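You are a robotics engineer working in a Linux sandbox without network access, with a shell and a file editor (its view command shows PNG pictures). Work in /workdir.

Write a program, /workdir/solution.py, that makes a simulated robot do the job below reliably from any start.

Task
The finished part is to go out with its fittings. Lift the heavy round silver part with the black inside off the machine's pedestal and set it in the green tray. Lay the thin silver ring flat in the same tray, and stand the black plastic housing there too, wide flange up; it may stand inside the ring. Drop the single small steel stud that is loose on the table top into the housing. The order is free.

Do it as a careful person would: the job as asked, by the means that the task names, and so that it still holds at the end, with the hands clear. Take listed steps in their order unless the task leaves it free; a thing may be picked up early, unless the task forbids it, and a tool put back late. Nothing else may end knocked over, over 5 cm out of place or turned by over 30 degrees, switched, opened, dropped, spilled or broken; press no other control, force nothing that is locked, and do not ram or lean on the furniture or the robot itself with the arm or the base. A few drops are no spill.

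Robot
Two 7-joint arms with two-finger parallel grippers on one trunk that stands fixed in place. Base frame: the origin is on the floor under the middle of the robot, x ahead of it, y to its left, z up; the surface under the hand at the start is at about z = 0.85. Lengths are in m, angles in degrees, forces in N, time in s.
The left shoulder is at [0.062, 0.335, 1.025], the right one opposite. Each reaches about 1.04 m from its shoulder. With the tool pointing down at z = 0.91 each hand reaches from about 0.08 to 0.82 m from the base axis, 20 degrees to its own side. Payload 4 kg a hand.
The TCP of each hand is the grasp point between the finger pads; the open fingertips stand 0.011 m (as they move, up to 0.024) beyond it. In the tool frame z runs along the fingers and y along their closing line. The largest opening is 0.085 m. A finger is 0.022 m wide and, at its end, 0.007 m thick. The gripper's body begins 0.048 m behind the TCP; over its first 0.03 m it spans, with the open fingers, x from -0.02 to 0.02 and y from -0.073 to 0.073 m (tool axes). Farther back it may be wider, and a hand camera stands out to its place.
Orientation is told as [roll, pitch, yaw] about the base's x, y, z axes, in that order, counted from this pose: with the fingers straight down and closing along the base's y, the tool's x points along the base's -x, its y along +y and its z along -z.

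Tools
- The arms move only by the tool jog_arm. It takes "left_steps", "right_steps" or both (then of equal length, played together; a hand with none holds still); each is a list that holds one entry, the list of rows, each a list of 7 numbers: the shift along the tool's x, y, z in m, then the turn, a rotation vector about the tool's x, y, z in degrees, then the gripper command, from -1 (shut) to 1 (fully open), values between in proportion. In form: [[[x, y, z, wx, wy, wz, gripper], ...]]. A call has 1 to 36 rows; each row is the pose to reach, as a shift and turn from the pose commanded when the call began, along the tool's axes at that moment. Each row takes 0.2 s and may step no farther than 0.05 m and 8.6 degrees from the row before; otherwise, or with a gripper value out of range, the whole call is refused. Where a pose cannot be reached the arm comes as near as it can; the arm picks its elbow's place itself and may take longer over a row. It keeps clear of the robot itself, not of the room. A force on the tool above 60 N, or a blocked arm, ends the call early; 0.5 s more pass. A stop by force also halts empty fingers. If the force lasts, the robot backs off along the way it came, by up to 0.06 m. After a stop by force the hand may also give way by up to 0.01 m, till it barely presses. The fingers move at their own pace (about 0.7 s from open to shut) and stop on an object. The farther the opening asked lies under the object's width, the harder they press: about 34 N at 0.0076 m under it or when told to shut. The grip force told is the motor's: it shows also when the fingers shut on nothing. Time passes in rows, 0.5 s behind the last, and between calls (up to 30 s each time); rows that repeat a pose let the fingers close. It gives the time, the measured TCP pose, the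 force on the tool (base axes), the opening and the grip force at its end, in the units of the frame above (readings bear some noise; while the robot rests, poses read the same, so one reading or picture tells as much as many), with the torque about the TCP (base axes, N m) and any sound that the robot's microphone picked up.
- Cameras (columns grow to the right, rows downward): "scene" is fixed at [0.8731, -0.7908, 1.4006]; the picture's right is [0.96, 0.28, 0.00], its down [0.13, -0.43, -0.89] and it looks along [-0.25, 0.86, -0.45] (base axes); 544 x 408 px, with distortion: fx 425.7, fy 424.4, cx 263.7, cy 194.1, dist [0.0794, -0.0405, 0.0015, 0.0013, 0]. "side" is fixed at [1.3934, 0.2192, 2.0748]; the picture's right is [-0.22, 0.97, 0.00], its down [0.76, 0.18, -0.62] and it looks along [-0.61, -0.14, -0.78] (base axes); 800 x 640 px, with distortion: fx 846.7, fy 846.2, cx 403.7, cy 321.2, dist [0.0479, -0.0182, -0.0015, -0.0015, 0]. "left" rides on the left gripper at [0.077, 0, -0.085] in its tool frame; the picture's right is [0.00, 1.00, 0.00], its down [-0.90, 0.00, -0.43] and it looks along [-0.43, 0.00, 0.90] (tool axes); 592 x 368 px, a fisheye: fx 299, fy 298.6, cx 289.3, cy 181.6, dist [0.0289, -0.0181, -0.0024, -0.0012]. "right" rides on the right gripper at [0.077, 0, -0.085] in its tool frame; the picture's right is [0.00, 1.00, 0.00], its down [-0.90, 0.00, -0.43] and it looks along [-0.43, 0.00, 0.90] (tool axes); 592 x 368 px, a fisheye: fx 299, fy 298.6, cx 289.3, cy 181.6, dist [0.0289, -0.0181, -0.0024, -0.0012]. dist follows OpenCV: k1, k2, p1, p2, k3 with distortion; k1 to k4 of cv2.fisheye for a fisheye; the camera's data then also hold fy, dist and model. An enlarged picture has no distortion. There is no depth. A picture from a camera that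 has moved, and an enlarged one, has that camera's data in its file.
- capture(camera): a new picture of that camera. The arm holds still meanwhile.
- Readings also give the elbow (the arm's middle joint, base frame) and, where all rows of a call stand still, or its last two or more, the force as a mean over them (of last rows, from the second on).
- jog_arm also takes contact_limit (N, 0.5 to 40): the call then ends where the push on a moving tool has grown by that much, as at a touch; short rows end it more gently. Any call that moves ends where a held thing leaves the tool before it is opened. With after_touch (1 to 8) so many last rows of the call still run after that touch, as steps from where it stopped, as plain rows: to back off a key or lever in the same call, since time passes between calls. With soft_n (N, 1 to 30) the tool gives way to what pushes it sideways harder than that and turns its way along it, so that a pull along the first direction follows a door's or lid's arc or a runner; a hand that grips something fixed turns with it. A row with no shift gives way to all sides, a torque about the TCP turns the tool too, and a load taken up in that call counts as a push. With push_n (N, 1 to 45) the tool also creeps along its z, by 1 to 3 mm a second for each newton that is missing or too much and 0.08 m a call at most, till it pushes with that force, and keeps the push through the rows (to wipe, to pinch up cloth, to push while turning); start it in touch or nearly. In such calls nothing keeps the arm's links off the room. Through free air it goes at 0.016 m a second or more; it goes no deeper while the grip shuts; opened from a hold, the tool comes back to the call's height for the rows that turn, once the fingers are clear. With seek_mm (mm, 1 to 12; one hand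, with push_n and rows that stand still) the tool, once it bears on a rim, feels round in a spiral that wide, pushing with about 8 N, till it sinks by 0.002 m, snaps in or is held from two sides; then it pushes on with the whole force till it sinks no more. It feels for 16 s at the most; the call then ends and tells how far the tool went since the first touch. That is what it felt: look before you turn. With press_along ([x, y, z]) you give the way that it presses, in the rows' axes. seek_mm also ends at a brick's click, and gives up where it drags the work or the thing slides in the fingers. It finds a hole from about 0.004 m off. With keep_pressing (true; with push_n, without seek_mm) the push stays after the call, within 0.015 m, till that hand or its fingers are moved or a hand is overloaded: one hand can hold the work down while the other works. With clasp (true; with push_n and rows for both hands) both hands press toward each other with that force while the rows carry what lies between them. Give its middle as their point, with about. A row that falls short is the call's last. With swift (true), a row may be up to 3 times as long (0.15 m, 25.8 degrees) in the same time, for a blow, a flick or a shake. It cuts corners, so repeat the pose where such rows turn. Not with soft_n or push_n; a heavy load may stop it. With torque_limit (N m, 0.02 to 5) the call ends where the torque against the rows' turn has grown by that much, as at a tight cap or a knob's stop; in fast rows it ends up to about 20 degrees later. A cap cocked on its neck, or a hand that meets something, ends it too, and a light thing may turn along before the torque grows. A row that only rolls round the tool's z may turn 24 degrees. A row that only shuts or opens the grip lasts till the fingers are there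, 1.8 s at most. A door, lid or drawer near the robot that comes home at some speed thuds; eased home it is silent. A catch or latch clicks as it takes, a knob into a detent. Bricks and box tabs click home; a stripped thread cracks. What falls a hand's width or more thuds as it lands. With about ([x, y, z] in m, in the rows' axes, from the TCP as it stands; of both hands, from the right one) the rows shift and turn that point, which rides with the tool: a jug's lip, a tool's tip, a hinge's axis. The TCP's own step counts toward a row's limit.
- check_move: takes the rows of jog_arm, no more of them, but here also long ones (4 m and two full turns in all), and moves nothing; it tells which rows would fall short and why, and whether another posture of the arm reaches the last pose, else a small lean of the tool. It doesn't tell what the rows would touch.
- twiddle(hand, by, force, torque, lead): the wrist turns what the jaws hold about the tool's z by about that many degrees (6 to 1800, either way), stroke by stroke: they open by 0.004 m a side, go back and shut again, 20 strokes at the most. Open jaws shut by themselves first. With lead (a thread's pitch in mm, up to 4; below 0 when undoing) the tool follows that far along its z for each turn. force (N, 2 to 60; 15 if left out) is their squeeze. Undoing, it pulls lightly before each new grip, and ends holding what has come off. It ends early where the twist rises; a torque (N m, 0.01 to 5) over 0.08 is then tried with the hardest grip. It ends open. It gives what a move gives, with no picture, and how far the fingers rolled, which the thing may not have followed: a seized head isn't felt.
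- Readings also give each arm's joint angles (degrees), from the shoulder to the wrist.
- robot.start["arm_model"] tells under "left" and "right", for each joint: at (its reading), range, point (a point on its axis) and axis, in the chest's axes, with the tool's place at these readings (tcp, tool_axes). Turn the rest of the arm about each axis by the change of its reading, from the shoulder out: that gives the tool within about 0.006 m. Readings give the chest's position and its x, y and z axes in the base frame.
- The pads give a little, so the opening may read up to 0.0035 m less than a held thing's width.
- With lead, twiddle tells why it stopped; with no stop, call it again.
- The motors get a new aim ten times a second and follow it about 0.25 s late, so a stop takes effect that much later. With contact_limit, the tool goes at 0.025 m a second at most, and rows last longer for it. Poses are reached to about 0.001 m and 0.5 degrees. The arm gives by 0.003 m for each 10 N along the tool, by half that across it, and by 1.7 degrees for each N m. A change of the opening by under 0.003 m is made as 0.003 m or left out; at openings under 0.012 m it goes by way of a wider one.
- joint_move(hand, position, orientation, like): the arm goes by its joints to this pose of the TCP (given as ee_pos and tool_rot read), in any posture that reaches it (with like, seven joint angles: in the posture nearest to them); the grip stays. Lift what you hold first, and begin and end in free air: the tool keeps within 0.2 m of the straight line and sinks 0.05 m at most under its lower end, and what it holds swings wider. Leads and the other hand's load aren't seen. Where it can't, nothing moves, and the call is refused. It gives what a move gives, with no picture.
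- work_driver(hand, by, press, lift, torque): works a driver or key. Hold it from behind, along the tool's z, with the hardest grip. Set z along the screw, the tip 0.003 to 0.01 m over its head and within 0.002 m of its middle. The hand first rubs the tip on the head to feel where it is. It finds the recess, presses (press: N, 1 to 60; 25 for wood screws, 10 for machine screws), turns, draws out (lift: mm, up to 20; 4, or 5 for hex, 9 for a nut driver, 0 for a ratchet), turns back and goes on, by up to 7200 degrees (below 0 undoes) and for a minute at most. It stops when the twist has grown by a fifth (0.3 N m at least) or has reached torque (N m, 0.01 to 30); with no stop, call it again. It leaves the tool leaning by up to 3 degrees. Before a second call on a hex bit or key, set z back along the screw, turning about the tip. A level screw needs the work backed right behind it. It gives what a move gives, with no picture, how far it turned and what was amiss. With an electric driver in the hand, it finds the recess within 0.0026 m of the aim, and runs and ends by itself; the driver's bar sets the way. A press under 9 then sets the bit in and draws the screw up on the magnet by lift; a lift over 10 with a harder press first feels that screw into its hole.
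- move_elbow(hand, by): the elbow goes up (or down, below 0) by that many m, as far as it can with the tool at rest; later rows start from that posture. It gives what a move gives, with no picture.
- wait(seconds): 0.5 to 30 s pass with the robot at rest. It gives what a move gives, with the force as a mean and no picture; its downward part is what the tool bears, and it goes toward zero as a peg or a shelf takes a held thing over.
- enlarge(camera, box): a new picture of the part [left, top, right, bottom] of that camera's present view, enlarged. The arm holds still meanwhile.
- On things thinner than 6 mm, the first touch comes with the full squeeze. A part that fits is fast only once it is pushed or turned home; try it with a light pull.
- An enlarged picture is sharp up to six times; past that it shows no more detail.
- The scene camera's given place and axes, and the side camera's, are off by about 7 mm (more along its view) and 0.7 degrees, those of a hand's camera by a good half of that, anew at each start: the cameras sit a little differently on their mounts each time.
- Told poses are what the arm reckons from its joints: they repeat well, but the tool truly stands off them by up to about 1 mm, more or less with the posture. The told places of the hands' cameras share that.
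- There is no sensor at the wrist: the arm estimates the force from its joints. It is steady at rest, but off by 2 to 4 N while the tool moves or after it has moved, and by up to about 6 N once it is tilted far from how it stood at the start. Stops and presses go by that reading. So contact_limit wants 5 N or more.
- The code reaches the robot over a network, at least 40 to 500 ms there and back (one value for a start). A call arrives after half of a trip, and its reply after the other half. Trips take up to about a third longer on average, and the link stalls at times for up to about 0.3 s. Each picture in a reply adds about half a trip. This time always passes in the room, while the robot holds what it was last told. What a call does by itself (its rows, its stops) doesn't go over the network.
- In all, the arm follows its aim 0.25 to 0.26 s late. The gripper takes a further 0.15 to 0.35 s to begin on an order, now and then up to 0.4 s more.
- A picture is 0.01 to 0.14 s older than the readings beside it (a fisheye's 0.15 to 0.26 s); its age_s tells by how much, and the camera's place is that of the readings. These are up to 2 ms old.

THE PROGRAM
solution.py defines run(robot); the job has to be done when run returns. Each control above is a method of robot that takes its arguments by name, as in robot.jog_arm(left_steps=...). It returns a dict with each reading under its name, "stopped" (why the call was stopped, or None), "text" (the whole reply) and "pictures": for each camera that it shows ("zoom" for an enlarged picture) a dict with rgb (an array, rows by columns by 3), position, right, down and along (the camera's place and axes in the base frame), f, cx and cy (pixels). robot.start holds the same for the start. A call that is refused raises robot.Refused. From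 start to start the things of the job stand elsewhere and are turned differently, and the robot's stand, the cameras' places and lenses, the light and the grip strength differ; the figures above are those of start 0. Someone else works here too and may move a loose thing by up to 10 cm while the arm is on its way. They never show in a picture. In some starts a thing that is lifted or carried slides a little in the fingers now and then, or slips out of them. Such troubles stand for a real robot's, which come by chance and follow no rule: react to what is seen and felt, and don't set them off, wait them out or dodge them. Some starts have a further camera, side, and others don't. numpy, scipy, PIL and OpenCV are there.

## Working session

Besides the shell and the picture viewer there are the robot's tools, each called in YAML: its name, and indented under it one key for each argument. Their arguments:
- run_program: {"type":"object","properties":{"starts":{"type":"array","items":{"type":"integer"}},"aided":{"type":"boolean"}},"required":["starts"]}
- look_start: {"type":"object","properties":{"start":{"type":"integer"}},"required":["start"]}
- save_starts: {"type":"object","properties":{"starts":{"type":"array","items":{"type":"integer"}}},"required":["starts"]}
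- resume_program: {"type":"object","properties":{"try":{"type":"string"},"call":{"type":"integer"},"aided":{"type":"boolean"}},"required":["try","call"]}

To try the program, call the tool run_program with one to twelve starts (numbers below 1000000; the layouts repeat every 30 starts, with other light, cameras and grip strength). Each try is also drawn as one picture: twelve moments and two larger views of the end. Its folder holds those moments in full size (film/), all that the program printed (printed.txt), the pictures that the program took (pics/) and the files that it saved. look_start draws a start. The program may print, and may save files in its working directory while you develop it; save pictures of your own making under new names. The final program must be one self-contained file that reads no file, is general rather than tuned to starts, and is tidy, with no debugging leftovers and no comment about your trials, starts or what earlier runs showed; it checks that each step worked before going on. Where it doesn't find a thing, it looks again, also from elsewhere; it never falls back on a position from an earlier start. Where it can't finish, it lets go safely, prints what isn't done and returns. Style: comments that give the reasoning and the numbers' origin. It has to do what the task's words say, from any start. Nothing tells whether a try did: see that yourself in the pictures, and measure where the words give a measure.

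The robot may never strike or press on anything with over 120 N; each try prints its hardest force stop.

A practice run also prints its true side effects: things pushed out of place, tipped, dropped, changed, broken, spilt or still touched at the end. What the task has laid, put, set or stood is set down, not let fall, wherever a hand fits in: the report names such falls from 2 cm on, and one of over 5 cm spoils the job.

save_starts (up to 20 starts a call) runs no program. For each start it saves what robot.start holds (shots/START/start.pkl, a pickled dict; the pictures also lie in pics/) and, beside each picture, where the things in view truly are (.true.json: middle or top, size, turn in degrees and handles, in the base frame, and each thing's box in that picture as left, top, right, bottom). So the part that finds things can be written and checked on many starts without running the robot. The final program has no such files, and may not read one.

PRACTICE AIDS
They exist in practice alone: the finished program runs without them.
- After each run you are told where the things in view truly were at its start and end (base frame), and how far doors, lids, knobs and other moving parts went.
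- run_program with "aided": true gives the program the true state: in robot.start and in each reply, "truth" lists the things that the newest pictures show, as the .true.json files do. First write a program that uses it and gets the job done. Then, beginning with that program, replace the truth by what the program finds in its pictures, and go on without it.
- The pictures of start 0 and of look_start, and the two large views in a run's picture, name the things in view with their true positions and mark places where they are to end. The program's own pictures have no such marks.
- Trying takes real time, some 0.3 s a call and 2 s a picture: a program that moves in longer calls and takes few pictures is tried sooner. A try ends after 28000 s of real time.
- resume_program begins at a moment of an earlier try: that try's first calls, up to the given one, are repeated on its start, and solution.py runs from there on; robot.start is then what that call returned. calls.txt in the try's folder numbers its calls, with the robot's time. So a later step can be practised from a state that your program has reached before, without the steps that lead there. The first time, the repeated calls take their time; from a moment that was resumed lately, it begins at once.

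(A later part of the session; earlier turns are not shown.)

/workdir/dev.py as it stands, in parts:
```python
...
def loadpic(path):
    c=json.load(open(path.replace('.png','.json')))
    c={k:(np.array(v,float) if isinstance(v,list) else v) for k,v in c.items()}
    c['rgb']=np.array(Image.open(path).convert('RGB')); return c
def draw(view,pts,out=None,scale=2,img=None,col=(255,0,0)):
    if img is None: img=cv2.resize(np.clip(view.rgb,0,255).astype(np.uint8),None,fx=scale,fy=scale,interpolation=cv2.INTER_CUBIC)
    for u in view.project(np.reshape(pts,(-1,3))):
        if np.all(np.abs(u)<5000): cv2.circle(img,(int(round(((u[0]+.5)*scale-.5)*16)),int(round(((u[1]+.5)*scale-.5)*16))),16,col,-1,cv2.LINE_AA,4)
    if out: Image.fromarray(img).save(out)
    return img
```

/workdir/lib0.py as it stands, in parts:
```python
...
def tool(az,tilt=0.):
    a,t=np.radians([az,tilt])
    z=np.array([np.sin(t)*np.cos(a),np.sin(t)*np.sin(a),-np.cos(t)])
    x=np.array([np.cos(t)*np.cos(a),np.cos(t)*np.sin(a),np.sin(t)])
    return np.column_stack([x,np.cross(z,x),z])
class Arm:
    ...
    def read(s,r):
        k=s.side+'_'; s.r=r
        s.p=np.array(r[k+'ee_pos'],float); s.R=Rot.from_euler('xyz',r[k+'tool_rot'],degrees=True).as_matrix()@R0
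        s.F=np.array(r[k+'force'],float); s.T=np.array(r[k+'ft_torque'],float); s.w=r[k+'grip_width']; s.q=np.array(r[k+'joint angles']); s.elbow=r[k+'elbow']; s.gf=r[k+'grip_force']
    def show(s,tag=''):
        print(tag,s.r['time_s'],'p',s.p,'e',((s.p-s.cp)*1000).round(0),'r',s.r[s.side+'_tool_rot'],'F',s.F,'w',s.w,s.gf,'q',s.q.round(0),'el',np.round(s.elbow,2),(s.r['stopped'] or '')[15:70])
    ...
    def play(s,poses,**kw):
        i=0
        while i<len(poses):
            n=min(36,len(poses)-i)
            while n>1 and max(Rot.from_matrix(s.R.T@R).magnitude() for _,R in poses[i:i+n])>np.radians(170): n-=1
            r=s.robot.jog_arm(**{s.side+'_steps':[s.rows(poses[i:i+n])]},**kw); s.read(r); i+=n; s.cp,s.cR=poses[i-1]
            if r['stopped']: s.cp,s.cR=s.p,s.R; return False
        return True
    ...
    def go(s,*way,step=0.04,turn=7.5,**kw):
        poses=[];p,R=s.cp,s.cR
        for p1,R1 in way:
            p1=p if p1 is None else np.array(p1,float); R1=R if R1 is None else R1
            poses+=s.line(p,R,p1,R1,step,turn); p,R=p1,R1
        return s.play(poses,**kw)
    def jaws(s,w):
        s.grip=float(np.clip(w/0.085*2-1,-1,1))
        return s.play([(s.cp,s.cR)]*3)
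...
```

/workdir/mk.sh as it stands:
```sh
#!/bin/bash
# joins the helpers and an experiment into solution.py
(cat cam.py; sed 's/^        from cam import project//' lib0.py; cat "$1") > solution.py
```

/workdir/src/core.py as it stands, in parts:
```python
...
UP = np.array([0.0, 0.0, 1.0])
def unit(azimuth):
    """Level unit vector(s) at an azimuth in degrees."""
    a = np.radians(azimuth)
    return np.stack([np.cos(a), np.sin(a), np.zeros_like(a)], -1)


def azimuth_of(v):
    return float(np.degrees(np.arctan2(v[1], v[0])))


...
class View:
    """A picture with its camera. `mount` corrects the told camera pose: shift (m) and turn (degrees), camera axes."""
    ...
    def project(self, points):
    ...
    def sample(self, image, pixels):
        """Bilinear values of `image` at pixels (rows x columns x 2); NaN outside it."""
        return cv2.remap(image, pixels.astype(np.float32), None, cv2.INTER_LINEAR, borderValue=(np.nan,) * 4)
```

```bash
cd /workdir && cat > t3.py <<'EOF'
exec(open('src/core.py').read()); from dev import *
M=np.array([0.0018,0.0038,0.0027,-0.05,0.2972,0.2527])
C=np.array([0.635,-0.253,0])
a=np.arange(0,360,3.)
ims=[]
for n in ('018','023','028','029','036','037'):
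    V=View(loadpic(f'runs/014_start0/pics/{n}_zoom.png'),M)
    img=draw(V,C+0.084*unit(a)+0.85*UP,scale=1)
    img=draw(V,C+0.074*unit(a)+0.866*UP,img=img,scale=1,col=(0,255,0))
    img=draw(V,np.array([C+0.079*unit(t+d)+0.88*UP for t in (199,319,79) for d in (-4,0,4)]),img=img,scale=1,col=(255,255,0))
    ims.append(img)
Image.fromarray(np.vstack([np.hstack(ims[:3]),np.hstack(ims[3:])])).save('v/a.png')
EOF
python3 t3.py
```

```text
(no output)
```

View /workdir/v/a.png

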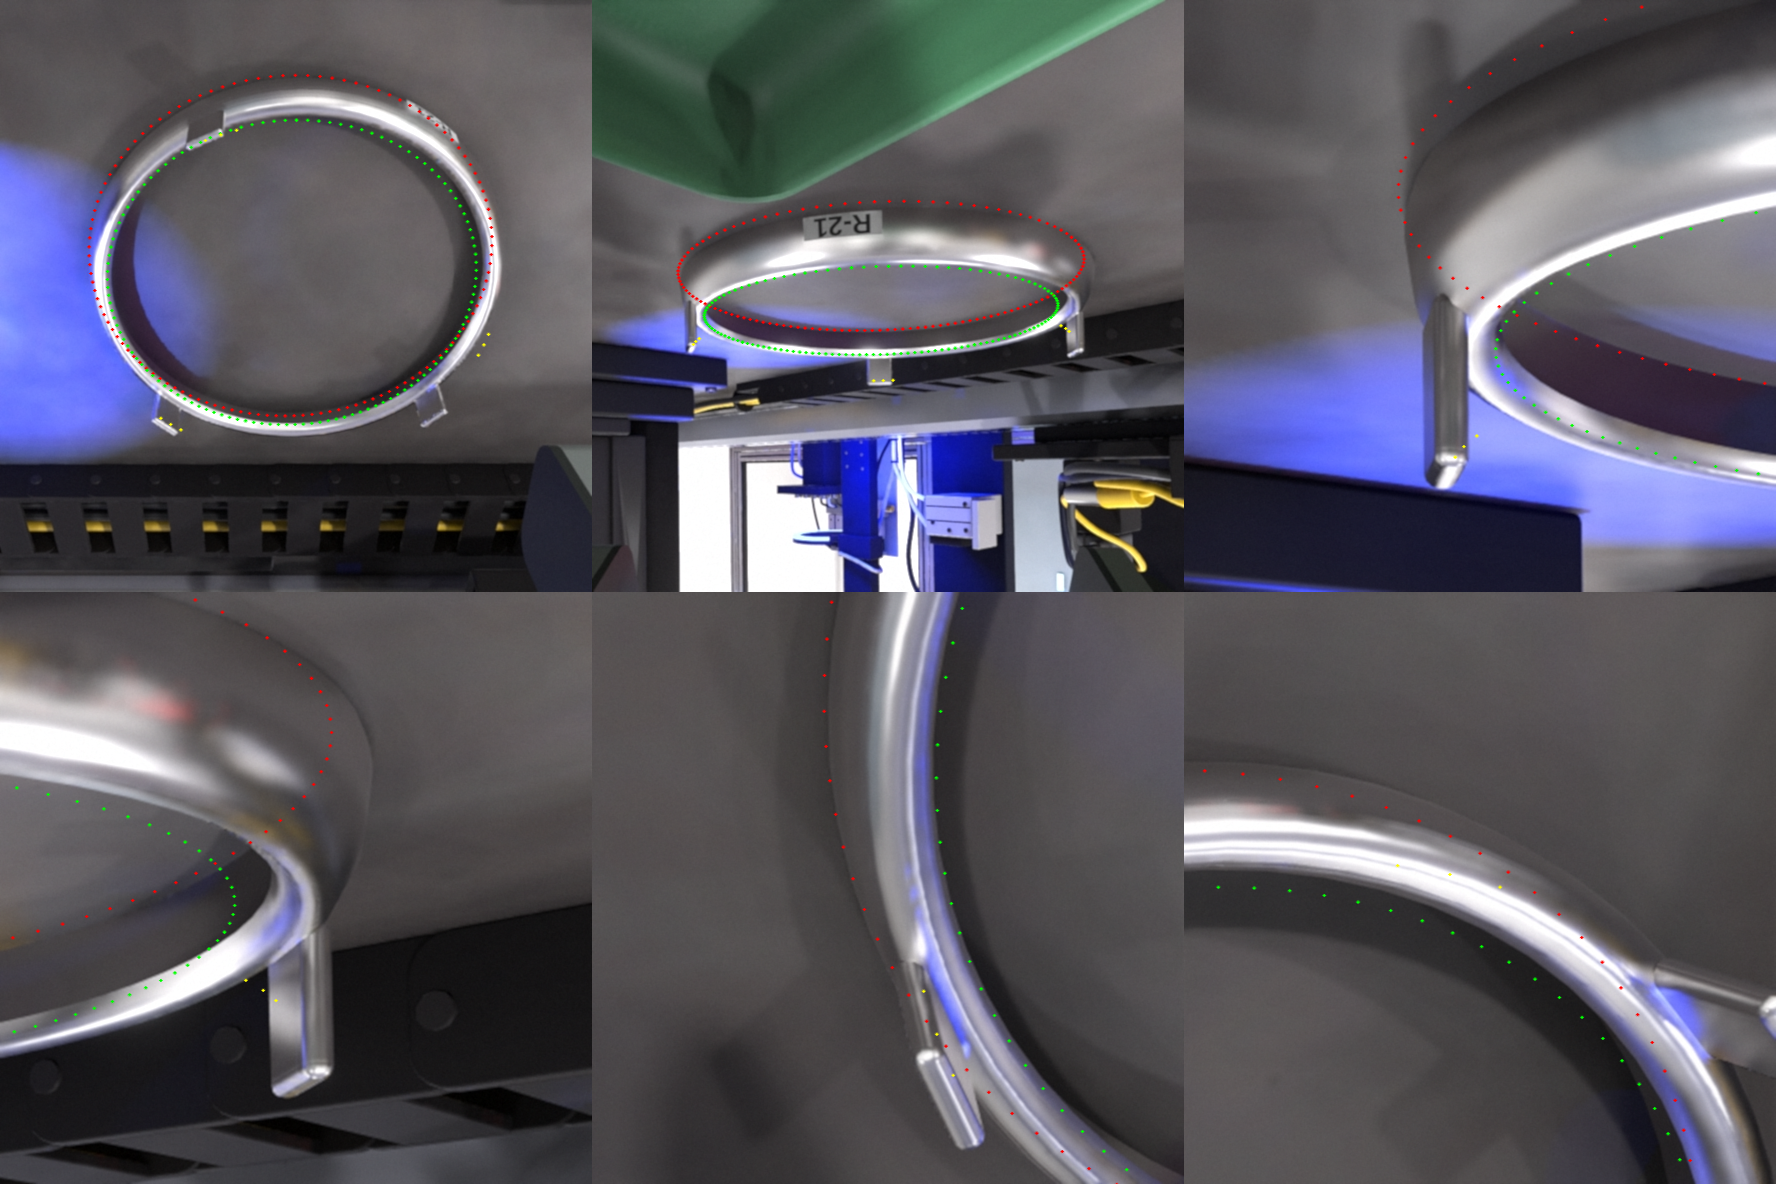

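```bash
cd /workdir && cat > t3.py <<'EOF'
exec(open('src/core.py').read()); from dev import *
M=np.array([0.0018,0.0038,0.0027,-0.05,0.2972,0.2527])
C=np.array([0.6355,-0.252,0])
Vs={n:View(loadpic(f'runs/014_start0/pics/{n}_zoom.png'),M) for n in ('018','023','024','025','027','028','029','035','036','037')}
def ray(V,u):
    d=np.r_[(np.array(u)-V.middle)/V.focal,1]@V.axes; return d/np.linalg.norm(d)
def tri(obs):
    A=np.zeros((3,3));b=np.zeros(3);L=[]
    for n,u in obs:
        d=ray(Vs[n],u); Q=np.eye(3)-np.outer(d,d); A+=Q; b+=Q@Vs[n].position; L.append((Q,Vs[n].position))
    p=np.linalg.solve(A,b); return p,[round(float(np.linalg.norm(Q@(p-o))),4) for Q,o in L]
for obs in ([('018',(204,139)),('028',(261,474)),('036',(359,506))],[('018',(433,422)),('029',(303,488))],[('018',(166,428)),('023',(288,384))]):
    p,r=tri(obs); print(p.round(4),r,np.linalg.norm((p-C)[:2]).round(4),azimuth_of(p-C))
# polar plan views
rows=[]
for n in ('018','035'):
  for z in (0.85,0.866,0.881):
    V=Vs[n]; a=np.arange(0,360,0.25); r=np.arange(0.095,0.065,-0.00025)
    P=C+r[:,None,None]*unit(a)[None]+z*UP
    im=np.nan_to_num(V.sample(V.rgb,V.project(P))); im=(255*(im/255)**0.7).astype(np.uint8)
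    im[::20,::8]=(255,0,0); im[:,::120]=(0,255,0); rows.append(im); rows.append(im[:4]*0)
Image.fromarray(np.vstack(rows)).save('v/a.png')
EOF
python3 t3.py
```

```text
[ 0.5614 -0.2844  0.8821] [0.0005, 0.0002, 0.0007] 0.0809 -156.34912712738566
[ 0.6918 -0.1903  0.8817] [0.0003, 0.0003] 0.0835 47.5787485834429
[ 0.6946 -0.3066  0.8822] [0.0003, 0.0003] 0.0805 -42.76065688166221
```

View /workdir/v/a.png

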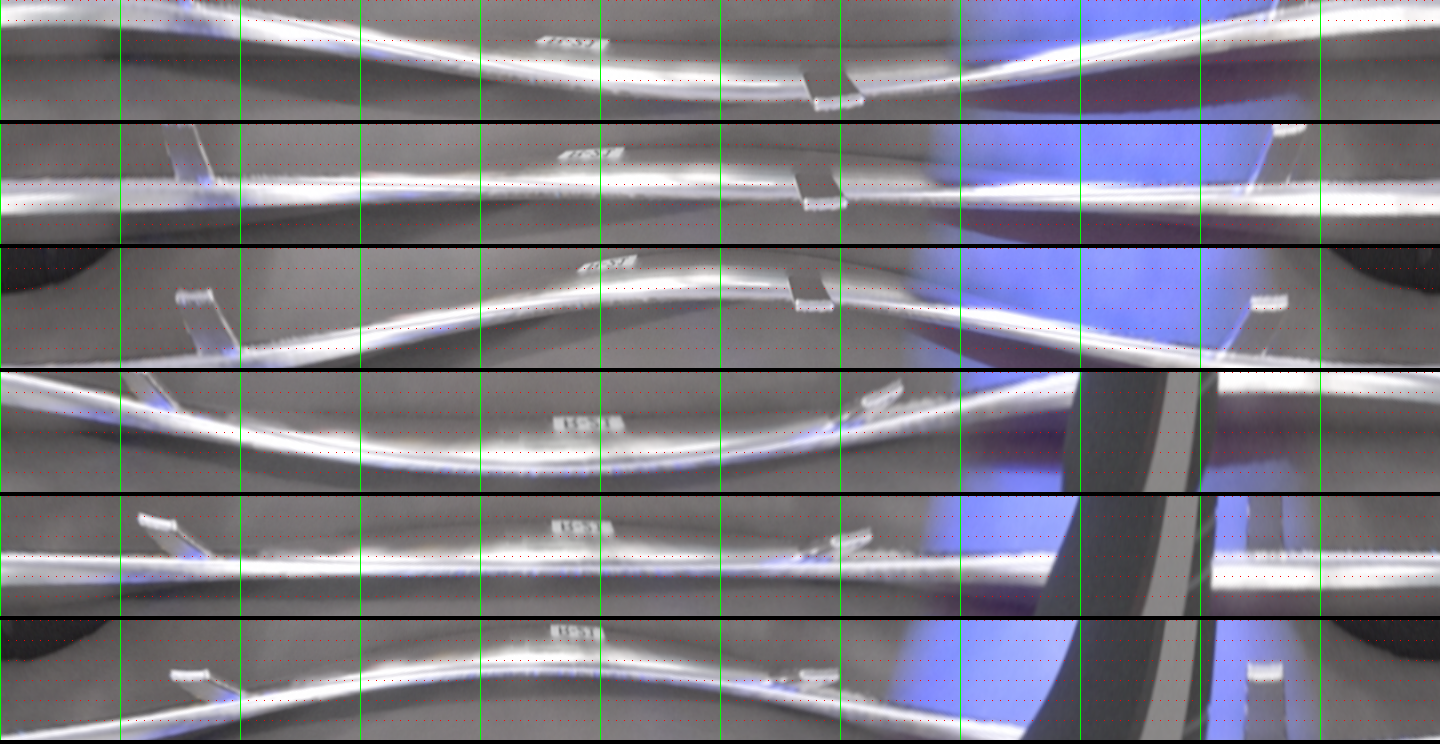

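```bash
cd /workdir && cat > e10.py <<'EOF'
def unit(a): return np.array([np.cos(np.radians(a)),np.sin(np.radians(a)),0])
def thing(robot,name,cam):
    r=robot.capture(camera=cam); t=[t for t in r.get('truth',[]) if t['name']==name and 'centre' in t]; return t[0] if t else None
def brief(t): return t and (t['centre'],t['tilt'],t['yaw'],t['foot_top_z'])
def run(robot):
    np.set_printoptions(precision=4,suppress=True,linewidth=200)
    R=Arm(robot,'right'); L=Arm(robot,'left')
    L.go(([0.33,0.40,1.2],None))
    R.go(([0.42,-0.15,1.1],tool(90)))
    for rel,tip,w in ((28,0.8675,0),(28,0.865,0),(28,0.870,0),(-128.5,0.8675,0),(28,0.852,0)):
        t=thing(robot,'bezel ring','right'); print(brief(t)); C=np.array(t['centre']); C[2]=0
        a=t['yaw']+rel; C+=0.0015*unit(t['yaw']+150+180-176+0)
        p=C+0.0815*unit(a); Rm=tool(a-90)
        R.jaws(0.025)
        R.go(([0.48,p[1],0.93],Rm),(p+[0,0,0.912],Rm))
        R.go((p+[0,0,tip+0.0243],Rm),step=0.004,contact_limit=6); R.show('down')
        R.jaws(w); R.show('grip'); print(brief(thing(robot,'bezel ring','right'))); p0=R.cp
        R.go((p0+[0,0,0.025],None),step=0.008); R.show('lift'); print(brief(thing(robot,'bezel ring','right')))
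        R.play([(R.cp+[-0.02*(k%4<2),0,-0.01*(k%2==0)],R.cR) for k in range(12)]); print(brief(thing(robot,'bezel ring','right')))
        R.go((p0+[0,0,0.001],None),step=0.008); R.jaws(0.025); R.go(([R.cp[0],R.cp[1],0.915],None))
        R.go(([0.48,R.cp[1],0.93],None),([0.45,-0.15,1.1],tool(90)))
    R.go(([0.43,0.04,1.13],tool(180,22))); print(R.r['text']); print(R.r.keys())
EOF
./mk.sh e10.py
```

```text
(no output)
```

run_program:
  starts: [0]
  aided: true

```text
start 0: the program ran to its end; ended at 105 s after 73 calls; force stops 0; side effects: none; picture: runs/015_start0/film.png
truly, at the start (base frame, m): round part middle [0.93, -0.135, 0.992], turned -90.0 degrees; outfeed tray top [0.415, 0.0, 0.854], turned -90.0 degrees; bezel ring middle [0.635, -0.253, 0.865], turned 176.0 degrees; plastic housing middle [0.488, 0.345, 0.9], turned -15.0 degrees; spare stud middle [0.395, -0.335, 0.86], turned -17.0 degrees; outfeed tray middle [0.415, 0.0, 0.862], turned -90.0 degrees
truly, at the end (base frame, m): round part middle [0.93, -0.135, 0.992], turned -90.0 degrees; outfeed tray top [0.415, 0.0, 0.854], turned -90.0 degrees; bezel ring middle [0.609, -0.262, 0.865], turned 173.0 degrees; plastic housing middle [0.488, 0.345, 0.9], turned -15.0 degrees; spare stud middle [0.395, -0.335, 0.86], turned -17.0 degrees; outfeed tray middle [0.415, 0.0, 0.862], turned -90.0 degrees; second chain link middle [0.774, -0.035, 0.933], turned to -1.7 degrees (shut -4.0, open 46.0); third chain link middle [0.774, -0.009, 0.923], turned to 44.4 degrees (shut -4.0, open 46.0); first chain link middle [0.774, -0.065, 0.933], turned to 1.5 degrees (shut -4.0, open 46.0); fourth chain link middle [0.774, 0.001, 0.897], turned to 45.6 degrees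 (shut -4.0, open 46.0); fifth chain link middle [0.774, -0.009, 0.872], turned to 45.6 degrees (shut -4.0, open 46.0); sixth chain link middle [0.774, -0.035, 0.861], turned to 44.5 degrees (shut -4.0, open 46.0); seventh chain link middle [0.774, -0.065, 0.861], turned to -0.0 degrees (shut -4.0, open 46.0)
truly, parts that move: first chain link turns from -4 (shut) to 46 (open) degrees: 1.5 at the start, 1.5 to 1.5 on the way, 1.5 at the end; second chain link turns from -4 (shut) to 46 (open) degrees: -1.7 at the start, -1.7 to -1.7 on the way, -1.7 at the end; third chain link turns from -4 (shut) to 46 (open) degrees: 44.4 at the start, 44.4 to 44.4 on the way, 44.4 at the end; tenth chain link turns from -4 (shut) to 46 (open) degrees: 0 at the start, 0 to 0 on the way, 0 at the end; ninth chain link turns from -4 (shut) to 46 (open) degrees: 0 at the start, 0 to 0 on the way, 0 at the end; eleventh chain link turns from -4 (shut) to 46 (open) degrees: -0 at the start, -0 to -0 on the way, -0 at the end; eighth chain link turns from -4 (shut) to 46 (open) degrees: 0 at the start, 0 to 0 on the way, 0 at the end; twelfth chain link turns from -4 (shut) to 46 (open) degrees: -0 at the start, -0 to -0 on the way, -0 at the end
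036 30.5 q [ 25.  52.  32.  59. -25.  75. -40.] el [ 0.36 -0.19  1.28] 
([0.609, -0.257, 0.865], 0, 176.0, [0.85, 0.88])
lift 70.1 p [ 0.666  -0.198   0.9165] e [ 1. -0. -0.] r [-0.2, 0.0, 137.5] F [-1.2  1.2 -3.7] w 0.0036 30.8 q [ 25.  50.  32.  57. -24.  78. -41.] el [ 0.36 -0.2   1.29] 
([0.61, -0.257, 0.888], 2, 175.0, [0.869, 0.907])
([0.609, -0.257, 0.886], 2, 175.0, [0.867, 0.906])
([0.609, -0.258, 0.865], 0, 175.0, [0.85, 0.88])
down 88.7 p [ 0.5346 -0.2903  0.8761] e [-1.  0. -0.] r [-0.2, -0.1, -67.1] F [-1.1  1.  -1. ] w 0.0248 0.1 q [ 10.  33.   8.  95.  -6.  53. 113.] el [ 0.29 -0.29  1.38] 
grip 90.5 p [ 0.5346 -0.2899  0.8763] e [-1.  1.  0.] r [-0.2, -0.1, -67.0] F [-1.2  2.5 -0.6] w 0.0092 33.6 q [ 10.  33.   8.  95.  -6.  53. 113.] el [ 0.29 -0.29  1.38] 
([0.608, -0.261, 0.865], 0, 173.0, [0.85, 0.88])
lift 91.9 p [ 0.5344 -0.2911  0.9012] e [-1. -0. -0.] r [-0.3, -0.2, -67.1] F [-0.5  0.5 -4.2] w 0.0092 34.0 q [ 10.  31.   8.  93.  -5.  57. 113.] el [ 0.27 -0.3   1.38] 
([0.608, -0.262, 0.889], 0, 173.0, [0.873, 0.905])
([0.608, -0.262, 0.881], 5, 173.0, [0.856, 0.906])
time_s: 105.2
left_ee_pos: [0.3298, 0.4, 1.1996]
left_tool_rot: [0.0, 0.0, -0.1]
left_force: [0.7, -2.1, -1.5]
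left_ft_torque: [0.26, 0.21, 0.05]
left_grip_width: 0.0852
left_grip_force: 0.0
left_joint angles: [67.6, -15.6, 60.1, 83.5, 13.9, 104.0, 175.1]
left_elbow: [0.0267, 0.4329, 1.4309]
right_ee_pos: [0.4329, 0.0181, 1.128]
right_tool_rot: [-1.2, 19.3, -11.2]
right_force: [-0.2, -1.1, -0.6]
right_ft_torque: [0.3, 0.05, 0.05]
right_grip_width: 0.0252
right_grip_force: 0.0
right_joint angles: [26.3, 43.6, -31.2, 33.8, 4.9, 117.2, 119.0]
right_elbow: [0.3211, -0.2079, 1.332]
right hand out of reach, approached as far as the arm can: row 12 (row 12: joint 6 at its end (1 is at the shoulder); short by 0.008 m and 4.0 degrees)
right joints allow a turn about the tool's z of: [300.0, -60.0]
chest position: [-0.0001, -0.0, 1.0249]
chest axes: [[1.0, 0.0, 0.0], [0.0, 1.0, 0.0], [0.0, 0.0, 1.0]]
dict_keys(['stopped', 'text', 'time_s', 'left_ee_pos', 'left_tool_rot', 'left_force', 'left_ft_torque', 'left_grip_width', 'left_grip_force', 'left_joint angles', 'left_elbow', 'right_ee_pos', 'right_tool_rot', 'right_force', 'right_ft_torque', 'right_grip_width', 'right_grip_force', 'right_joint angles', 'right_elbow', 'right hand out of reach, approached as far as the arm can', "right joints allow a turn about the tool's z of", 'chest position', 'chest axes', 'truth', 'pictures'])
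```

```bash
cd /workdir && cat runs/015_start0/printed.txt | cut -c1-260
```

```text
([0.635, -0.253, 0.865], 0, 176.0, [0.85, 0.88])
down 12.5 p [ 0.5611 -0.2868  0.8918] e [-1.  0.  0.] r [-0.1, -0.1, -65.9] F [-0.1  1.4 -1.5] w 0.0256 0.1 q [ 10.  35.   8.  88.  -6.  58. 114.] el [ 0.3  -0.29  1.37] 
grip 14.3 p [ 0.561  -0.2868  0.8919] e [-1.  0.  0.] r [0.0, -0.1, -65.8] F [-0.6  1.1 -1.3] w 0.0036 30.1 q [ 10.  34.   8.  88.  -6.  58. 114.] el [ 0.3  -0.29  1.37] 
([0.635, -0.253, 0.865], 0, 176.0, [0.85, 0.88])
lift 15.7 p [ 0.5612 -0.2863  0.9172] e [-1.  1.  0.] r [-0.2, -0.2, -65.8] F [ 0.9  1.5 -5.4] w 0.0036 30.3 q [ 11.  33.  10.  86.  -6.  62. 114.] el [ 0.29 -0.29  1.38] 
([0.635, -0.253, 0.887], 2, 176.0, [0.868, 0.906])
([0.636, -0.253, 0.886], 2, 176.0, [0.867, 0.906])
([0.636, -0.253, 0.865], 0, 176.0, [0.85, 0.88])
down 30.5 p [ 0.5625 -0.2868  0.8894] e [-0.  0.  0.] r [-0.1, 0.1, -65.9] F [-1.   0.1  0. ] w 0.0248 0.1 q [ 11.  35.  10.  88.  -7.  58. 115.] el [ 0.3  -0.29  1.37] 
grip 32.2 p [ 0.5626 -0.2868  0.89  ] e [-0.  0.  1.] r [0.0, 0.1, -65.9] F [-0.8  0.5  0.6] w 0.0036 30.3 q [ 11.  35.  10.  88.  -7.  58. 115.] el [ 0.3  -0.29  1.37] 
([0.637, -0.253, 0.865], 0, 176.0, [0.85, 0.88])
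lift 33.7 p [ 0.5619 -0.2871  0.9141] e [-1. -0. -0.] r [-0.3, 0.0, -65.9] F [ 0.   1.3 -5.1] w 0.0036 30.5 q [ 11.  33.  10.  86.  -6.  61. 114.] el [ 0.29 -0.29  1.38] 
([0.636, -0.253, 0.887], 2, 176.0, [0.868, 0.905])
([0.616, -0.253, 0.865], 0, 176.0, [0.85, 0.88])
([0.608, -0.257, 0.865], 0, 176.0, [0.85, 0.88])
down 46.5 p [ 0.5341 -0.2905  0.8938] e [-1.  0. -0.] r [0.0, -0.1, -66.1] F [-1.5  1.4 -0.4] w 0.0248 0.0 q [ 11.  31.   9.  94.  -6.  55. 114.] el [ 0.28 -0.3   1.38] 
grip 48.1 p [ 0.534  -0.2906  0.8942] e [-1.  0. -0.] r [-0.1, 0.0, -66.1] F [-2.6  0.9 -0.2] w 0.0036 30.0 q [ 11.  31.   9.  94.  -6.  55. 114.] el [ 0.28 -0.3   1.38] 
([0.608, -0.257, 0.865], 0, 176.0, [0.85, 0.88])
lift 49.5 p [ 0.5341 -0.2915  0.919 ] e [-1. -1. -0.] r [-0.1, -0.2, -66.1] F [-1.2  0.2 -3.9] w 0.004 30.8 q [ 11.  29.   9.  92.  -5.  59. 114.] el [ 0.26 -0.3   1.39] 
([0.608, -0.258, 0.883], 5, 176.0, [0.858, 0.908])
([0.607, -0.258, 0.877], 8, 176.0, [0.845, 0.909])
([0.609, -0.257, 0.865], 0, 176.0, [0.85, 0.88])
down 66.8 p [ 0.6649 -0.1974  0.8917] e [-0.  0. -0.] r [0.0, -0.2, 137.5] F [-0.6  0.9 -0.4] w 0.0248 0.1 q [ 26.  52.  32.  59. -25.  75. -40.] el [ 0.36 -0.19  1.28] 
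grip 68.5 p [ 0.6651 -0.1976  0.8915] e [-0.  0. -0.] r [0.0, -0.2, 137.6] F [-0.3  1.4 -0.7] w 0.0036 30.5 q [ 25.  52.  32.  59. -25.  75. -40.] el [ 0.36 -0.19  1.28] 
([0.609, -0.257, 0.865], 0, 176.0, [0.85, 0.88])
lift 70.1 p [ 0.666  -0.198   0.9165] e [ 1. -0. -0.] r [-0.2, 0.0, 137.5] F [-1.2  1.2 -3.7] w 0.0036 30.8 q [ 25.  50.  32.  57. -24.  78. -41.] el [ 0.36 -0.2   1.29] 
([0.61, -0.257, 0.888], 2, 175.0, [0.869, 0.907])
([0.609, -0.257, 0.886], 2, 175.0, [0.867, 0.906])
([0.609, -0.258, 0.865], 0, 175.0, [0.85, 0.88])
down 88.7 p [ 0.5346 -0.2903  0.8761] e [-1.  0. -0.] r [-0.2, -0.1, -67.1] F [-1.1  1.  -1. ] w 0.0248 0.1 q [ 10.  33.   8.  95.  -6.  53. 113.] el [ 0.29 -0.29  1.38] 
grip 90.5 p [ 0.5346 -0.2899  0.8763] e [-1.  1.  0.] r [-0.2, -0.1, -67.0] F [-1.2  2.5 -0.6] w 0.0092 33.6 q [ 10.  33.   8.  95.  -6.  53. 113.] el [ 0.29 -0.29  1.38] 
([0.608, -0.261, 0.865], 0, 173.0, [0.85, 0.88])
lift 91.9 p [ 0.5344 -0.2911  0.9012] e [-1. -0. -0.] r [-0.3, -0.2, -67.1] F [-0.5  0.5 -4.2] w 0.0092 34.0 q [ 10.  31.   8.  93.  -5.  57. 113.] el [ 0.27 -0.3   1.38] 
([0.608, -0.262, 0.889], 0, 173.0, [0.873, 0.905])
([0.608, -0.262, 0.881], 5, 173.0, [0.856, 0.906])
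time_s: 105.2
left_ee_pos: [0.3298, 0.4, 1.1996]
left_tool_rot: [0.0, 0.0, -0.1]
left_force: [0.7, -2.1, -1.5]
left_ft_torque: [0.26, 0.21, 0.05]
left_grip_width: 0.0852
left_grip_force: 0.0
left_joint angles: [67.6, -15.6, 60.1, 83.5, 13.9, 104.0, 175.1]
left_elbow: [0.0267, 0.4329, 1.4309]
right_ee_pos: [0.4329, 0.0181, 1.128]
right_tool_rot: [-1.2, 19.3, -11.2]
right_force: [-0.2, -1.1, -0.6]
right_ft_torque: [0.3, 0.05, 0.05]
right_grip_width: 0.0252
right_grip_force: 0.0
right_joint angles: [26.3, 43.6, -31.2, 33.8, 4.9, 117.2, 119.0]
right_elbow: [0.3211, -0.2079, 1.332]
right hand out of reach, approached as far as the arm can: row 12 (row 12: joint 6 at its end (1 is at the shoulder); short by 0.008 m and 4.0 degrees)
right joints allow a turn about the tool's z of: [300.0, -60.0]
chest position: [-0.0001, -0.0, 1.0249]
chest axes: [[1.0, 0.0, 0.0], [0.0, 1.0, 0.0], [0.0, 0.0, 1.0]]
dict_keys(['stopped', 'text', 'time_s', 'left_ee_pos', 'left_tool_rot', 'left_force', 'left_ft_torque', 'left_grip_width', 'left_grip_force', 'left_joint angles', 'left_elbow', 'right_ee_pos', 'right_tool_rot', 'right_force', 'right_ft_torque', 'right_grip_wid
```

```bash
cd /workdir && cat > e11.py <<'EOF'
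def unit(a): return np.array([np.cos(np.radians(a)),np.sin(np.radians(a)),0])
def thing(robot,name,cam):
    r=robot.capture(camera=cam); t=[t for t in r.get('truth',[]) if t['name']==name and 'centre' in t]; return t[0] if t else None
def brief(t): return t and (t['centre'],t['tilt'])
def run(robot):
    np.set_printoptions(precision=4,suppress=True,linewidth=200)
    R=Arm(robot,'right'); L=Arm(robot,'left')
    L.go(([0.33,0.40,1.2],None))
    R.go(([0.42,-0.15,1.1],tool(90)))
    t=thing(robot,'bezel ring','right'); rel=min((28,141,-128.5),key=lambda r:abs((t['yaw']+r-170+180)%360-180))
    for da,tip,r,lean in ((0,0.867,0.0815,0),(0,0.8655,0.0815,0),(0,0.8505,0.079,0),(0,0.864,0.0815,0),(0,0.8505,0.079,4),(0,0.8505,0.079,-4),(30,0.851,0.079,11),(0,0.858,0.079,0)):
        C=np.array(t['centre']); C[2]=0
        a=(t['yaw']+rel+da)%360
        Rm=Rot.from_rotvec(np.radians(lean)*unit(a-90)).as_matrix()@tool(a-90)
        p=C+r*unit(a)+[0,0,tip]-0.0243*Rm[:,2]
        R.jaws(0.025)
        R.go(([p[0],p[1],0.912],Rm))
        R.go((p,Rm),step=0.004,contact_limit=6); zd=R.p[2]
        R.jaws(0); w0=R.w; a0=brief(thing(robot,'bezel ring','right')); p0=R.cp
        R.go((p0+[0,0,0.04],None),step=0.006); w1=R.w; s1=R.r['stopped']; a1=brief(thing(robot,'bezel ring','right'))
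        R.read(robot.wait(seconds=5)); F=R.F;T=R.T; a2=brief(thing(robot,'bezel ring','right'))
        R.play([(R.cp+[-0.015*(k%4<2),0,-0.006*(k%2==0)],R.cR) for k in range(12)]); s3=R.r['stopped']; a3=brief(thing(robot,'bezel ring','right'))
        print(da,tip,lean,'z',round(zd-p[2],4),'w',w0,w1,R.w,R.gf,a0,a1,a2,a3,F,T,bool(s1),bool(s3))
        if R.w>0.001: R.go((p0+[0,0,0.001],None),step=0.006)
        R.jaws(0.025); R.go(([R.cp[0],R.cp[1],0.915],None))
        t=thing(robot,'bezel ring','right')
EOF
./mk.sh e11.py
```

```text
(no output)
```

run_program:
  starts: [17,10]
  aided: true

```text
start 17: the program ran to its end; ended at 226 s after 122 calls; force stops 0; side effects: none; picture: runs/016_start17/film.png
truly, at the start (base frame, m): round part middle [0.93, -0.134, 0.992], turned -90.0 degrees; outfeed tray top [0.331, 0.0, 0.854], turned -90.0 degrees; bezel ring middle [0.577, -0.275, 0.865], turned -94.0 degrees; plastic housing middle [0.361, 0.355, 0.9], turned 84.0 degrees; spare stud middle [0.447, -0.246, 0.86], turned 122.0 degrees; outfeed tray middle [0.331, 0.0, 0.862], turned -90.0 degrees
truly, at the end (base frame, m): round part middle [0.93, -0.134, 0.992], turned -90.0 degrees; outfeed tray top [0.331, 0.0, 0.854], turned -90.0 degrees; bezel ring middle [0.576, -0.27, 0.865], turned -90.0 degrees; plastic housing middle [0.361, 0.355, 0.9], turned 84.0 degrees; spare stud middle [0.447, -0.246, 0.86], turned 122.0 degrees; twelfth chain link middle [0.774, -0.215, 0.861], turned to -0.0 degrees (shut -4.0, open 46.0); last chain link middle [0.774, -0.245, 0.861], turned to -0.0 degrees (shut -4.0, open 46.0); eleventh chain link middle [0.774, -0.185, 0.861], turned to -0.0 degrees (shut -4.0, open 46.0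); tenth chain link middle [0.774, -0.155, 0.861], turned to 0.0 degrees (shut -4.0, open 46.0); ninth chain link middle [0.774, -0.125, 0.861], turned to 0.0 degrees (shut -4.0, open 46.0); eighth chain link middle [0.774, -0.095, 0.861], turned to 0.0 degrees (shut -4.0, open 46.0); outfeed tray middle [0.331, 0.0, 0.862], turned -90.0 degrees; first chain link middle [0.774, -0.065, 0.933], turned to 1.5 degrees (shut -4.0, open 46.0); seventh chain link middle [0.774, -0.065, 0.861], turned to -0.0 degrees (shut -4.0, open 46.0); second chain link middle [0.774, -0.035, 0.933], turned to -1.7 degrees (shut -4.0, open 46.0); sixth chain link middle [0.774, -0.035, 0.861], turned to 44.5 degrees (shut -4.0, open 46.0)
truly, parts that move: first chain link turns from -4 (shut) to 46 (open) degrees: 1.5 at the start, 1.5 to 1.5 on the way, 1.5 at the end; second chain link turns from -4 (shut) to 46 (open) degrees: -1.7 at the start, -1.7 to -1.7 on the way, -1.7 at the end; third chain link turns from -4 (shut) to 46 (open) degrees: 44.4 at the start, 44.4 to 44.4 on the way, 44.4 at the end; tenth chain link turns from -4 (shut) to 46 (open) degrees: 0 at the start, 0 to 0 on the way, 0 at the end; ninth chain link turns from -4 (shut) to 46 (open) degrees: 0 at the start, 0 to 0 on the way, 0 at the end; eleventh chain link turns from -4 (shut) to 46 (open) degrees: -0 at the start, -0 to -0 on the way, -0 at the end; eighth chain link turns from -4 (shut) to 46 (open) degrees: 0 at the start, 0 to 0 on the way, 0 at the end; twelfth chain link turns from -4 (shut) to 46 (open) degrees: -0 at the start, -0 to -0 on the way, -0 at the end
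0 0.867 0 z 0.0 w 0.0037 0.0055 0.0055 20.6 ([0.577, -0.275, 0.865], 0) ([0.573, -0.272, 0.885], 14) ([0.573, -0.272, 0.885], 14) ([0.573, -0.272, 0.884], 14) [ 1.8 -0.1 -0.2] [ 0.06  0.29 -0.03] False False
0 0.8655 0 z -0.0001 w 0.0037 0.006 0.006 21.1 ([0.576, -0.276, 0.865], 0) ([0.573, -0.273, 0.885], 14) ([0.573, -0.273, 0.885], 14) ([0.573, -0.272, 0.884], 14) [-0.3  1.1  0.6] [-0.07  0.19 -0.02] False False
0 0.8505 0 z -0.0001 w 0.0092 0.0092 0.0092 21.7 ([0.577, -0.274, 0.865], 0) ([0.577, -0.274, 0.904], 0) ([0.577, -0.274, 0.904], 0) ([0.577, -0.274, 0.905], 0) [ 0.9  1.7 -2.2] [-0.11  0.35 -0.12] False False
0 0.864 0 z -0.0001 w 0.0037 0.006 0.006 21.7 ([0.577, -0.275, 0.865], 0) ([0.573, -0.273, 0.886], 12) ([0.573, -0.273, 0.886], 12) ([0.573, -0.272, 0.884], 13) [ 1.3  0.7 -1.3] [-0.03  0.37  0.02] False False
0 0.8505 4 z 0.0004 w 0.0097 0.0092 0.0092 21.8 ([0.577, -0.276, 0.865], 0) ([0.577, -0.274, 0.899], 4) ([0.577, -0.274, 0.899], 4) ([0.577, -0.274, 0.899], 4) [-0.2  0.9 -2.7] [ 0.11  0.28 -0.18] False False
0 0.8505 -4 z 0.0002 w 0.0097 0.0 0.0 17.7 ([0.577, -0.273, 0.865], 0) ([0.575, -0.271, 0.865], 0) ([0.575, -0.271, 0.865], 0) ([0.575, -0.271, 0.865], 0) [0.6 1.  2.6] [-0.27  0.11  0.1 ] True False
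30 0.851 11 z 0.0017 w 0.0085 0.0085 0.0085 22.0 ([0.576, -0.271, 0.865], 0) ([0.576, -0.272, 0.904], 0) ([0.576, -0.272, 0.904], 0) ([0.576, -0.271, 0.905], 1) [ 1.   0.1 -2.2] [0.05 0.3  0.04] False False
0 0.858 0 z -0.0001 w 0.0092 0.0097 0.0097 22.4 ([0.576, -0.271, 0.865], 0) ([0.575, -0.269, 0.885], 14) ([0.575, -0.269, 0.885], 14) ([0.575, -0.27, 0.884], 13) [0.  0.9 0.2] [-0.25 -0.02 -0.16] False False

start 10: the program ran to its end; ended at 235 s after 123 calls; force stops 0; side effects: none; picture: runs/016_start10/film.png
truly, at the start (base frame, m): round part middle [0.98, -0.085, 0.992], turned -90.0 degrees; outfeed tray top [0.359, 0.05, 0.854], turned -90.0 degrees; bezel ring middle [0.627, -0.115, 0.865], turned -6.0 degrees; plastic housing middle [0.387, 0.376, 0.9], turned 178.0 degrees; spare stud middle [0.543, -0.351, 0.86], turned -24.0 degrees; outfeed tray middle [0.359, 0.05, 0.862], turned -90.0 degrees
truly, at the end (base frame, m): round part middle [0.98, -0.085, 0.992], turned -90.0 degrees; outfeed tray top [0.359, 0.05, 0.854], turned -90.0 degrees; bezel ring middle [0.629, -0.111, 0.865], turned -3.0 degrees; plastic housing middle [0.387, 0.376, 0.9], turned 178.0 degrees; spare stud middle [0.543, -0.351, 0.86], turned -24.0 degrees; outfeed tray middle [0.359, 0.05, 0.862], turned -90.0 degrees; first chain link middle [0.824, -0.015, 0.933], turned to 1.5 degrees (shut -4.0, open 46.0); eighth chain link middle [0.824, -0.045, 0.861], turned to 0.0 degrees (shut -4.0, open 46.0); ninth chain link middle [0.824, -0.075, 0.861], turned to 0.0 degrees (shut -4.0, open 46.0); seventh chain link middle [0.824, -0.015, 0.861], turned to -0.0 degrees (shut -4.0, open 46.0); tenth chain link middle [0.824, -0.105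, 0.861], turned to 0.0 degrees (shut -4.0, open 46.0); second chain link middle [0.824, 0.015, 0.933], turned to -1.7 degrees (shut -4.0, open 46.0); sixth chain link middle [0.824, 0.015, 0.861], turned to 44.5 degrees (shut -4.0, open 46.0); eleventh chain link middle [0.824, -0.135, 0.861], turned to -0.0 degrees (shut -4.0, open 46.0); third chain link middle [0.824, 0.041, 0.923], turned to 44.4 degrees (shut -4.0, open 46.0); fifth chain link middle [0.824, 0.041, 0.872], turned to 45.6 degrees (shut -4.0, open 46.0)
truly, parts that move: first chain link turns from -4 (shut) to 46 (open) degrees: 1.5 at the start, 1.5 to 1.5 on the way, 1.5 at the end; eighth chain link turns from -4 (shut) to 46 (open) degrees: 0 at the start, 0 to 0 on the way, 0 at the end; ninth chain link turns from -4 (shut) to 46 (open) degrees: 0 at the start, 0 to 0 on the way, 0 at the end; seventh chain link turns from -4 (shut) to 46 (open) degrees: -0 at the start, -0 to -0 on the way, -0 at the end; tenth chain link turns from -4 (shut) to 46 (open) degrees: 0 at the start, 0 to 0 on the way, 0 at the end; second chain link turns from -4 (shut) to 46 (open) degrees: -1.7 at the start, -1.7 to -1.7 on the way, -1.7 at the end; sixth chain link turns from -4 (shut) to 46 (open) degrees: 44.5 at the start, 44.5 to 44.5 on the way, 44.5 at the end; eleventh chain link turns from -4 (shut) to 46 (open) degrees: -0 at the start, -0 to -0 on the way, -0 at the end
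0 0.867 0 z 0.0002 w 0.0036 0.0036 0.0036 33.9 ([0.627, -0.115, 0.865], 0) ([0.627, -0.114, 0.902], 2) ([0.627, -0.114, 0.901], 2) ([0.627, -0.114, 0.902], 2) [ 0.5 -0.3 -5.6] [0.35 0.27 0.06] False False
0 0.8655 0 z -0.0002 w 0.0036 0.0036 0.0036 33.3 ([0.629, -0.114, 0.865], 0) ([0.629, -0.113, 0.903], 2) ([0.629, -0.113, 0.903], 2) ([0.628, -0.113, 0.903], 2) [-0.9 -1.3 -5.7] [ 0.49  0.11 -0.02] False False
0 0.8505 0 z 0.0 w 0.0104 0.0104 0.0104 37.1 ([0.629, -0.112, 0.869], 3) ([0.628, -0.112, 0.909], 3) ([0.628, -0.112, 0.909], 3) ([0.629, -0.113, 0.908], 3) [-0.6  0.  -3.5] [ 0.27 -0.08 -0.01] False False
0 0.864 0 z -0.0008 w 0.0036 0.0036 0.0036 33.2 ([0.629, -0.113, 0.865], 0) ([0.629, -0.113, 0.902], 1) ([0.629, -0.113, 0.902], 2) ([0.629, -0.113, 0.901], 2) [-1.1 -0.3 -3.9] [ 0.35  0.1  -0.08] False False
0 0.8505 4 z 0.0002 w 0.0104 0.0104 0.0104 36.9 ([0.63, -0.113, 0.865], 0) ([0.63, -0.113, 0.904], 1) ([0.63, -0.113, 0.903], 1) ([0.63, -0.113, 0.903], 1) [ 0.9  0.2 -6.3] [ 0.32  0.33 -0.07] False False
0 0.8505 -4 z 0.0004 w 0.0104 0.0104 0.0104 37.5 ([0.627, -0.112, 0.874], 6) ([0.627, -0.112, 0.913], 7) ([0.627, -0.112, 0.913], 7) ([0.628, -0.112, 0.912], 7) [-0.6 -0.8 -4.6] [ 0.28  0.04 -0.02] False False
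30 0.851 11 z 0.0017 w 0.0064 0.0064 0.0064 36.7 ([0.629, -0.112, 0.865], 0) ([0.63, -0.112, 0.904], 0) ([0.63, -0.112, 0.904], 0) ([0.63, -0.113, 0.904], 0) [ 0.6  0.1 -2.9] [ 0.2   0.28 -0.11] False False
0 0.858 0 z -0.0007 w 0.01 0.0104 0.0104 37.9 ([0.628, -0.111, 0.865], 0) ([0.627, -0.111, 0.885], 14) ([0.627, -0.111, 0.885], 14) ([0.627, -0.11, 0.884], 13) [-0.1 -1.4 -3.7] [0.38 0.05 0.  ] False False
```

```bash
cd /workdir && cat runs/016*/printed.txt runs/017*/printed.txt | cut -c1-300
```

```text
0 0.867 0 z 0.0002 w 0.0036 0.0036 0.0036 33.9 ([0.627, -0.115, 0.865], 0) ([0.627, -0.114, 0.902], 2) ([0.627, -0.114, 0.901], 2) ([0.627, -0.114, 0.902], 2) [ 0.5 -0.3 -5.6] [0.35 0.27 0.06] False False
0 0.8655 0 z -0.0002 w 0.0036 0.0036 0.0036 33.3 ([0.629, -0.114, 0.865], 0) ([0.629, -0.113, 0.903], 2) ([0.629, -0.113, 0.903], 2) ([0.628, -0.113, 0.903], 2) [-0.9 -1.3 -5.7] [ 0.49  0.11 -0.02] False False
0 0.8505 0 z 0.0 w 0.0104 0.0104 0.0104 37.1 ([0.629, -0.112, 0.869], 3) ([0.628, -0.112, 0.909], 3) ([0.628, -0.112, 0.909], 3) ([0.629, -0.113, 0.908], 3) [-0.6  0.  -3.5] [ 0.27 -0.08 -0.01] False False
0 0.864 0 z -0.0008 w 0.0036 0.0036 0.0036 33.2 ([0.629, -0.113, 0.865], 0) ([0.629, -0.113, 0.902], 1) ([0.629, -0.113, 0.902], 2) ([0.629, -0.113, 0.901], 2) [-1.1 -0.3 -3.9] [ 0.35  0.1  -0.08] False False
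0 0.8505 4 z 0.0002 w 0.0104 0.0104 0.0104 36.9 ([0.63, -0.113, 0.865], 0) ([0.63, -0.113, 0.904], 1) ([0.63, -0.113, 0.903], 1) ([0.63, -0.113, 0.903], 1) [ 0.9  0.2 -6.3] [ 0.32  0.33 -0.07] False False
0 0.8505 -4 z 0.0004 w 0.0104 0.0104 0.0104 37.5 ([0.627, -0.112, 0.874], 6) ([0.627, -0.112, 0.913], 7) ([0.627, -0.112, 0.913], 7) ([0.628, -0.112, 0.912], 7) [-0.6 -0.8 -4.6] [ 0.28  0.04 -0.02] False False
30 0.851 11 z 0.0017 w 0.0064 0.0064 0.0064 36.7 ([0.629, -0.112, 0.865], 0) ([0.63, -0.112, 0.904], 0) ([0.63, -0.112, 0.904], 0) ([0.63, -0.113, 0.904], 0) [ 0.6  0.1 -2.9] [ 0.2   0.28 -0.11] False False
0 0.858 0 z -0.0007 w 0.01 0.0104 0.0104 37.9 ([0.628, -0.111, 0.865], 0) ([0.627, -0.111, 0.885], 14) ([0.627, -0.111, 0.885], 14) ([0.627, -0.11, 0.884], 13) [-0.1 -1.4 -3.7] [0.38 0.05 0.  ] False False
0 0.867 0 z 0.0 w 0.0037 0.0055 0.0055 20.6 ([0.577, -0.275, 0.865], 0) ([0.573, -0.272, 0.885], 14) ([0.573, -0.272, 0.885], 14) ([0.573, -0.272, 0.884], 14) [ 1.8 -0.1 -0.2] [ 0.06  0.29 -0.03] False False
0 0.8655 0 z -0.0001 w 0.0037 0.006 0.006 21.1 ([0.576, -0.276, 0.865], 0) ([0.573, -0.273, 0.885], 14) ([0.573, -0.273, 0.885], 14) ([0.573, -0.272, 0.884], 14) [-0.3  1.1  0.6] [-0.07  0.19 -0.02] False False
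0 0.8505 0 z -0.0001 w 0.0092 0.0092 0.0092 21.7 ([0.577, -0.274, 0.865], 0) ([0.577, -0.274, 0.904], 0) ([0.577, -0.274, 0.904], 0) ([0.577, -0.274, 0.905], 0) [ 0.9  1.7 -2.2] [-0.11  0.35 -0.12] False False
0 0.864 0 z -0.0001 w 0.0037 0.006 0.006 21.7 ([0.577, -0.275, 0.865], 0) ([0.573, -0.273, 0.886], 12) ([0.573, -0.273, 0.886], 12) ([0.573, -0.272, 0.884], 13) [ 1.3  0.7 -1.3] [-0.03  0.37  0.02] False False
0 0.8505 4 z 0.0004 w 0.0097 0.0092 0.0092 21.8 ([0.577, -0.276, 0.865], 0) ([0.577, -0.274, 0.899], 4) ([0.577, -0.274, 0.899], 4) ([0.577, -0.274, 0.899], 4) [-0.2  0.9 -2.7] [ 0.11  0.28 -0.18] False False
0 0.8505 -4 z 0.0002 w 0.0097 0.0 0.0 17.7 ([0.577, -0.273, 0.865], 0) ([0.575, -0.271, 0.865], 0) ([0.575, -0.271, 0.865], 0) ([0.575, -0.271, 0.865], 0) [0.6 1.  2.6] [-0.27  0.11  0.1 ] True False
30 0.851 11 z 0.0017 w 0.0085 0.0085 0.0085 22.0 ([0.576, -0.271, 0.865], 0) ([0.576, -0.272, 0.904], 0) ([0.576, -0.272, 0.904], 0) ([0.576, -0.271, 0.905], 1) [ 1.   0.1 -2.2] [0.05 0.3  0.04] False False
0 0.858 0 z -0.0001 w 0.0092 0.0097 0.0097 22.4 ([0.576, -0.271, 0.865], 0) ([0.575, -0.269, 0.885], 14) ([0.575, -0.269, 0.885], 14) ([0.575, -0.27, 0.884], 13) [0.  0.9 0.2] [-0.25 -0.02 -0.16] False False
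cat: 'runs/017*/printed.txt': No such file or directory
```

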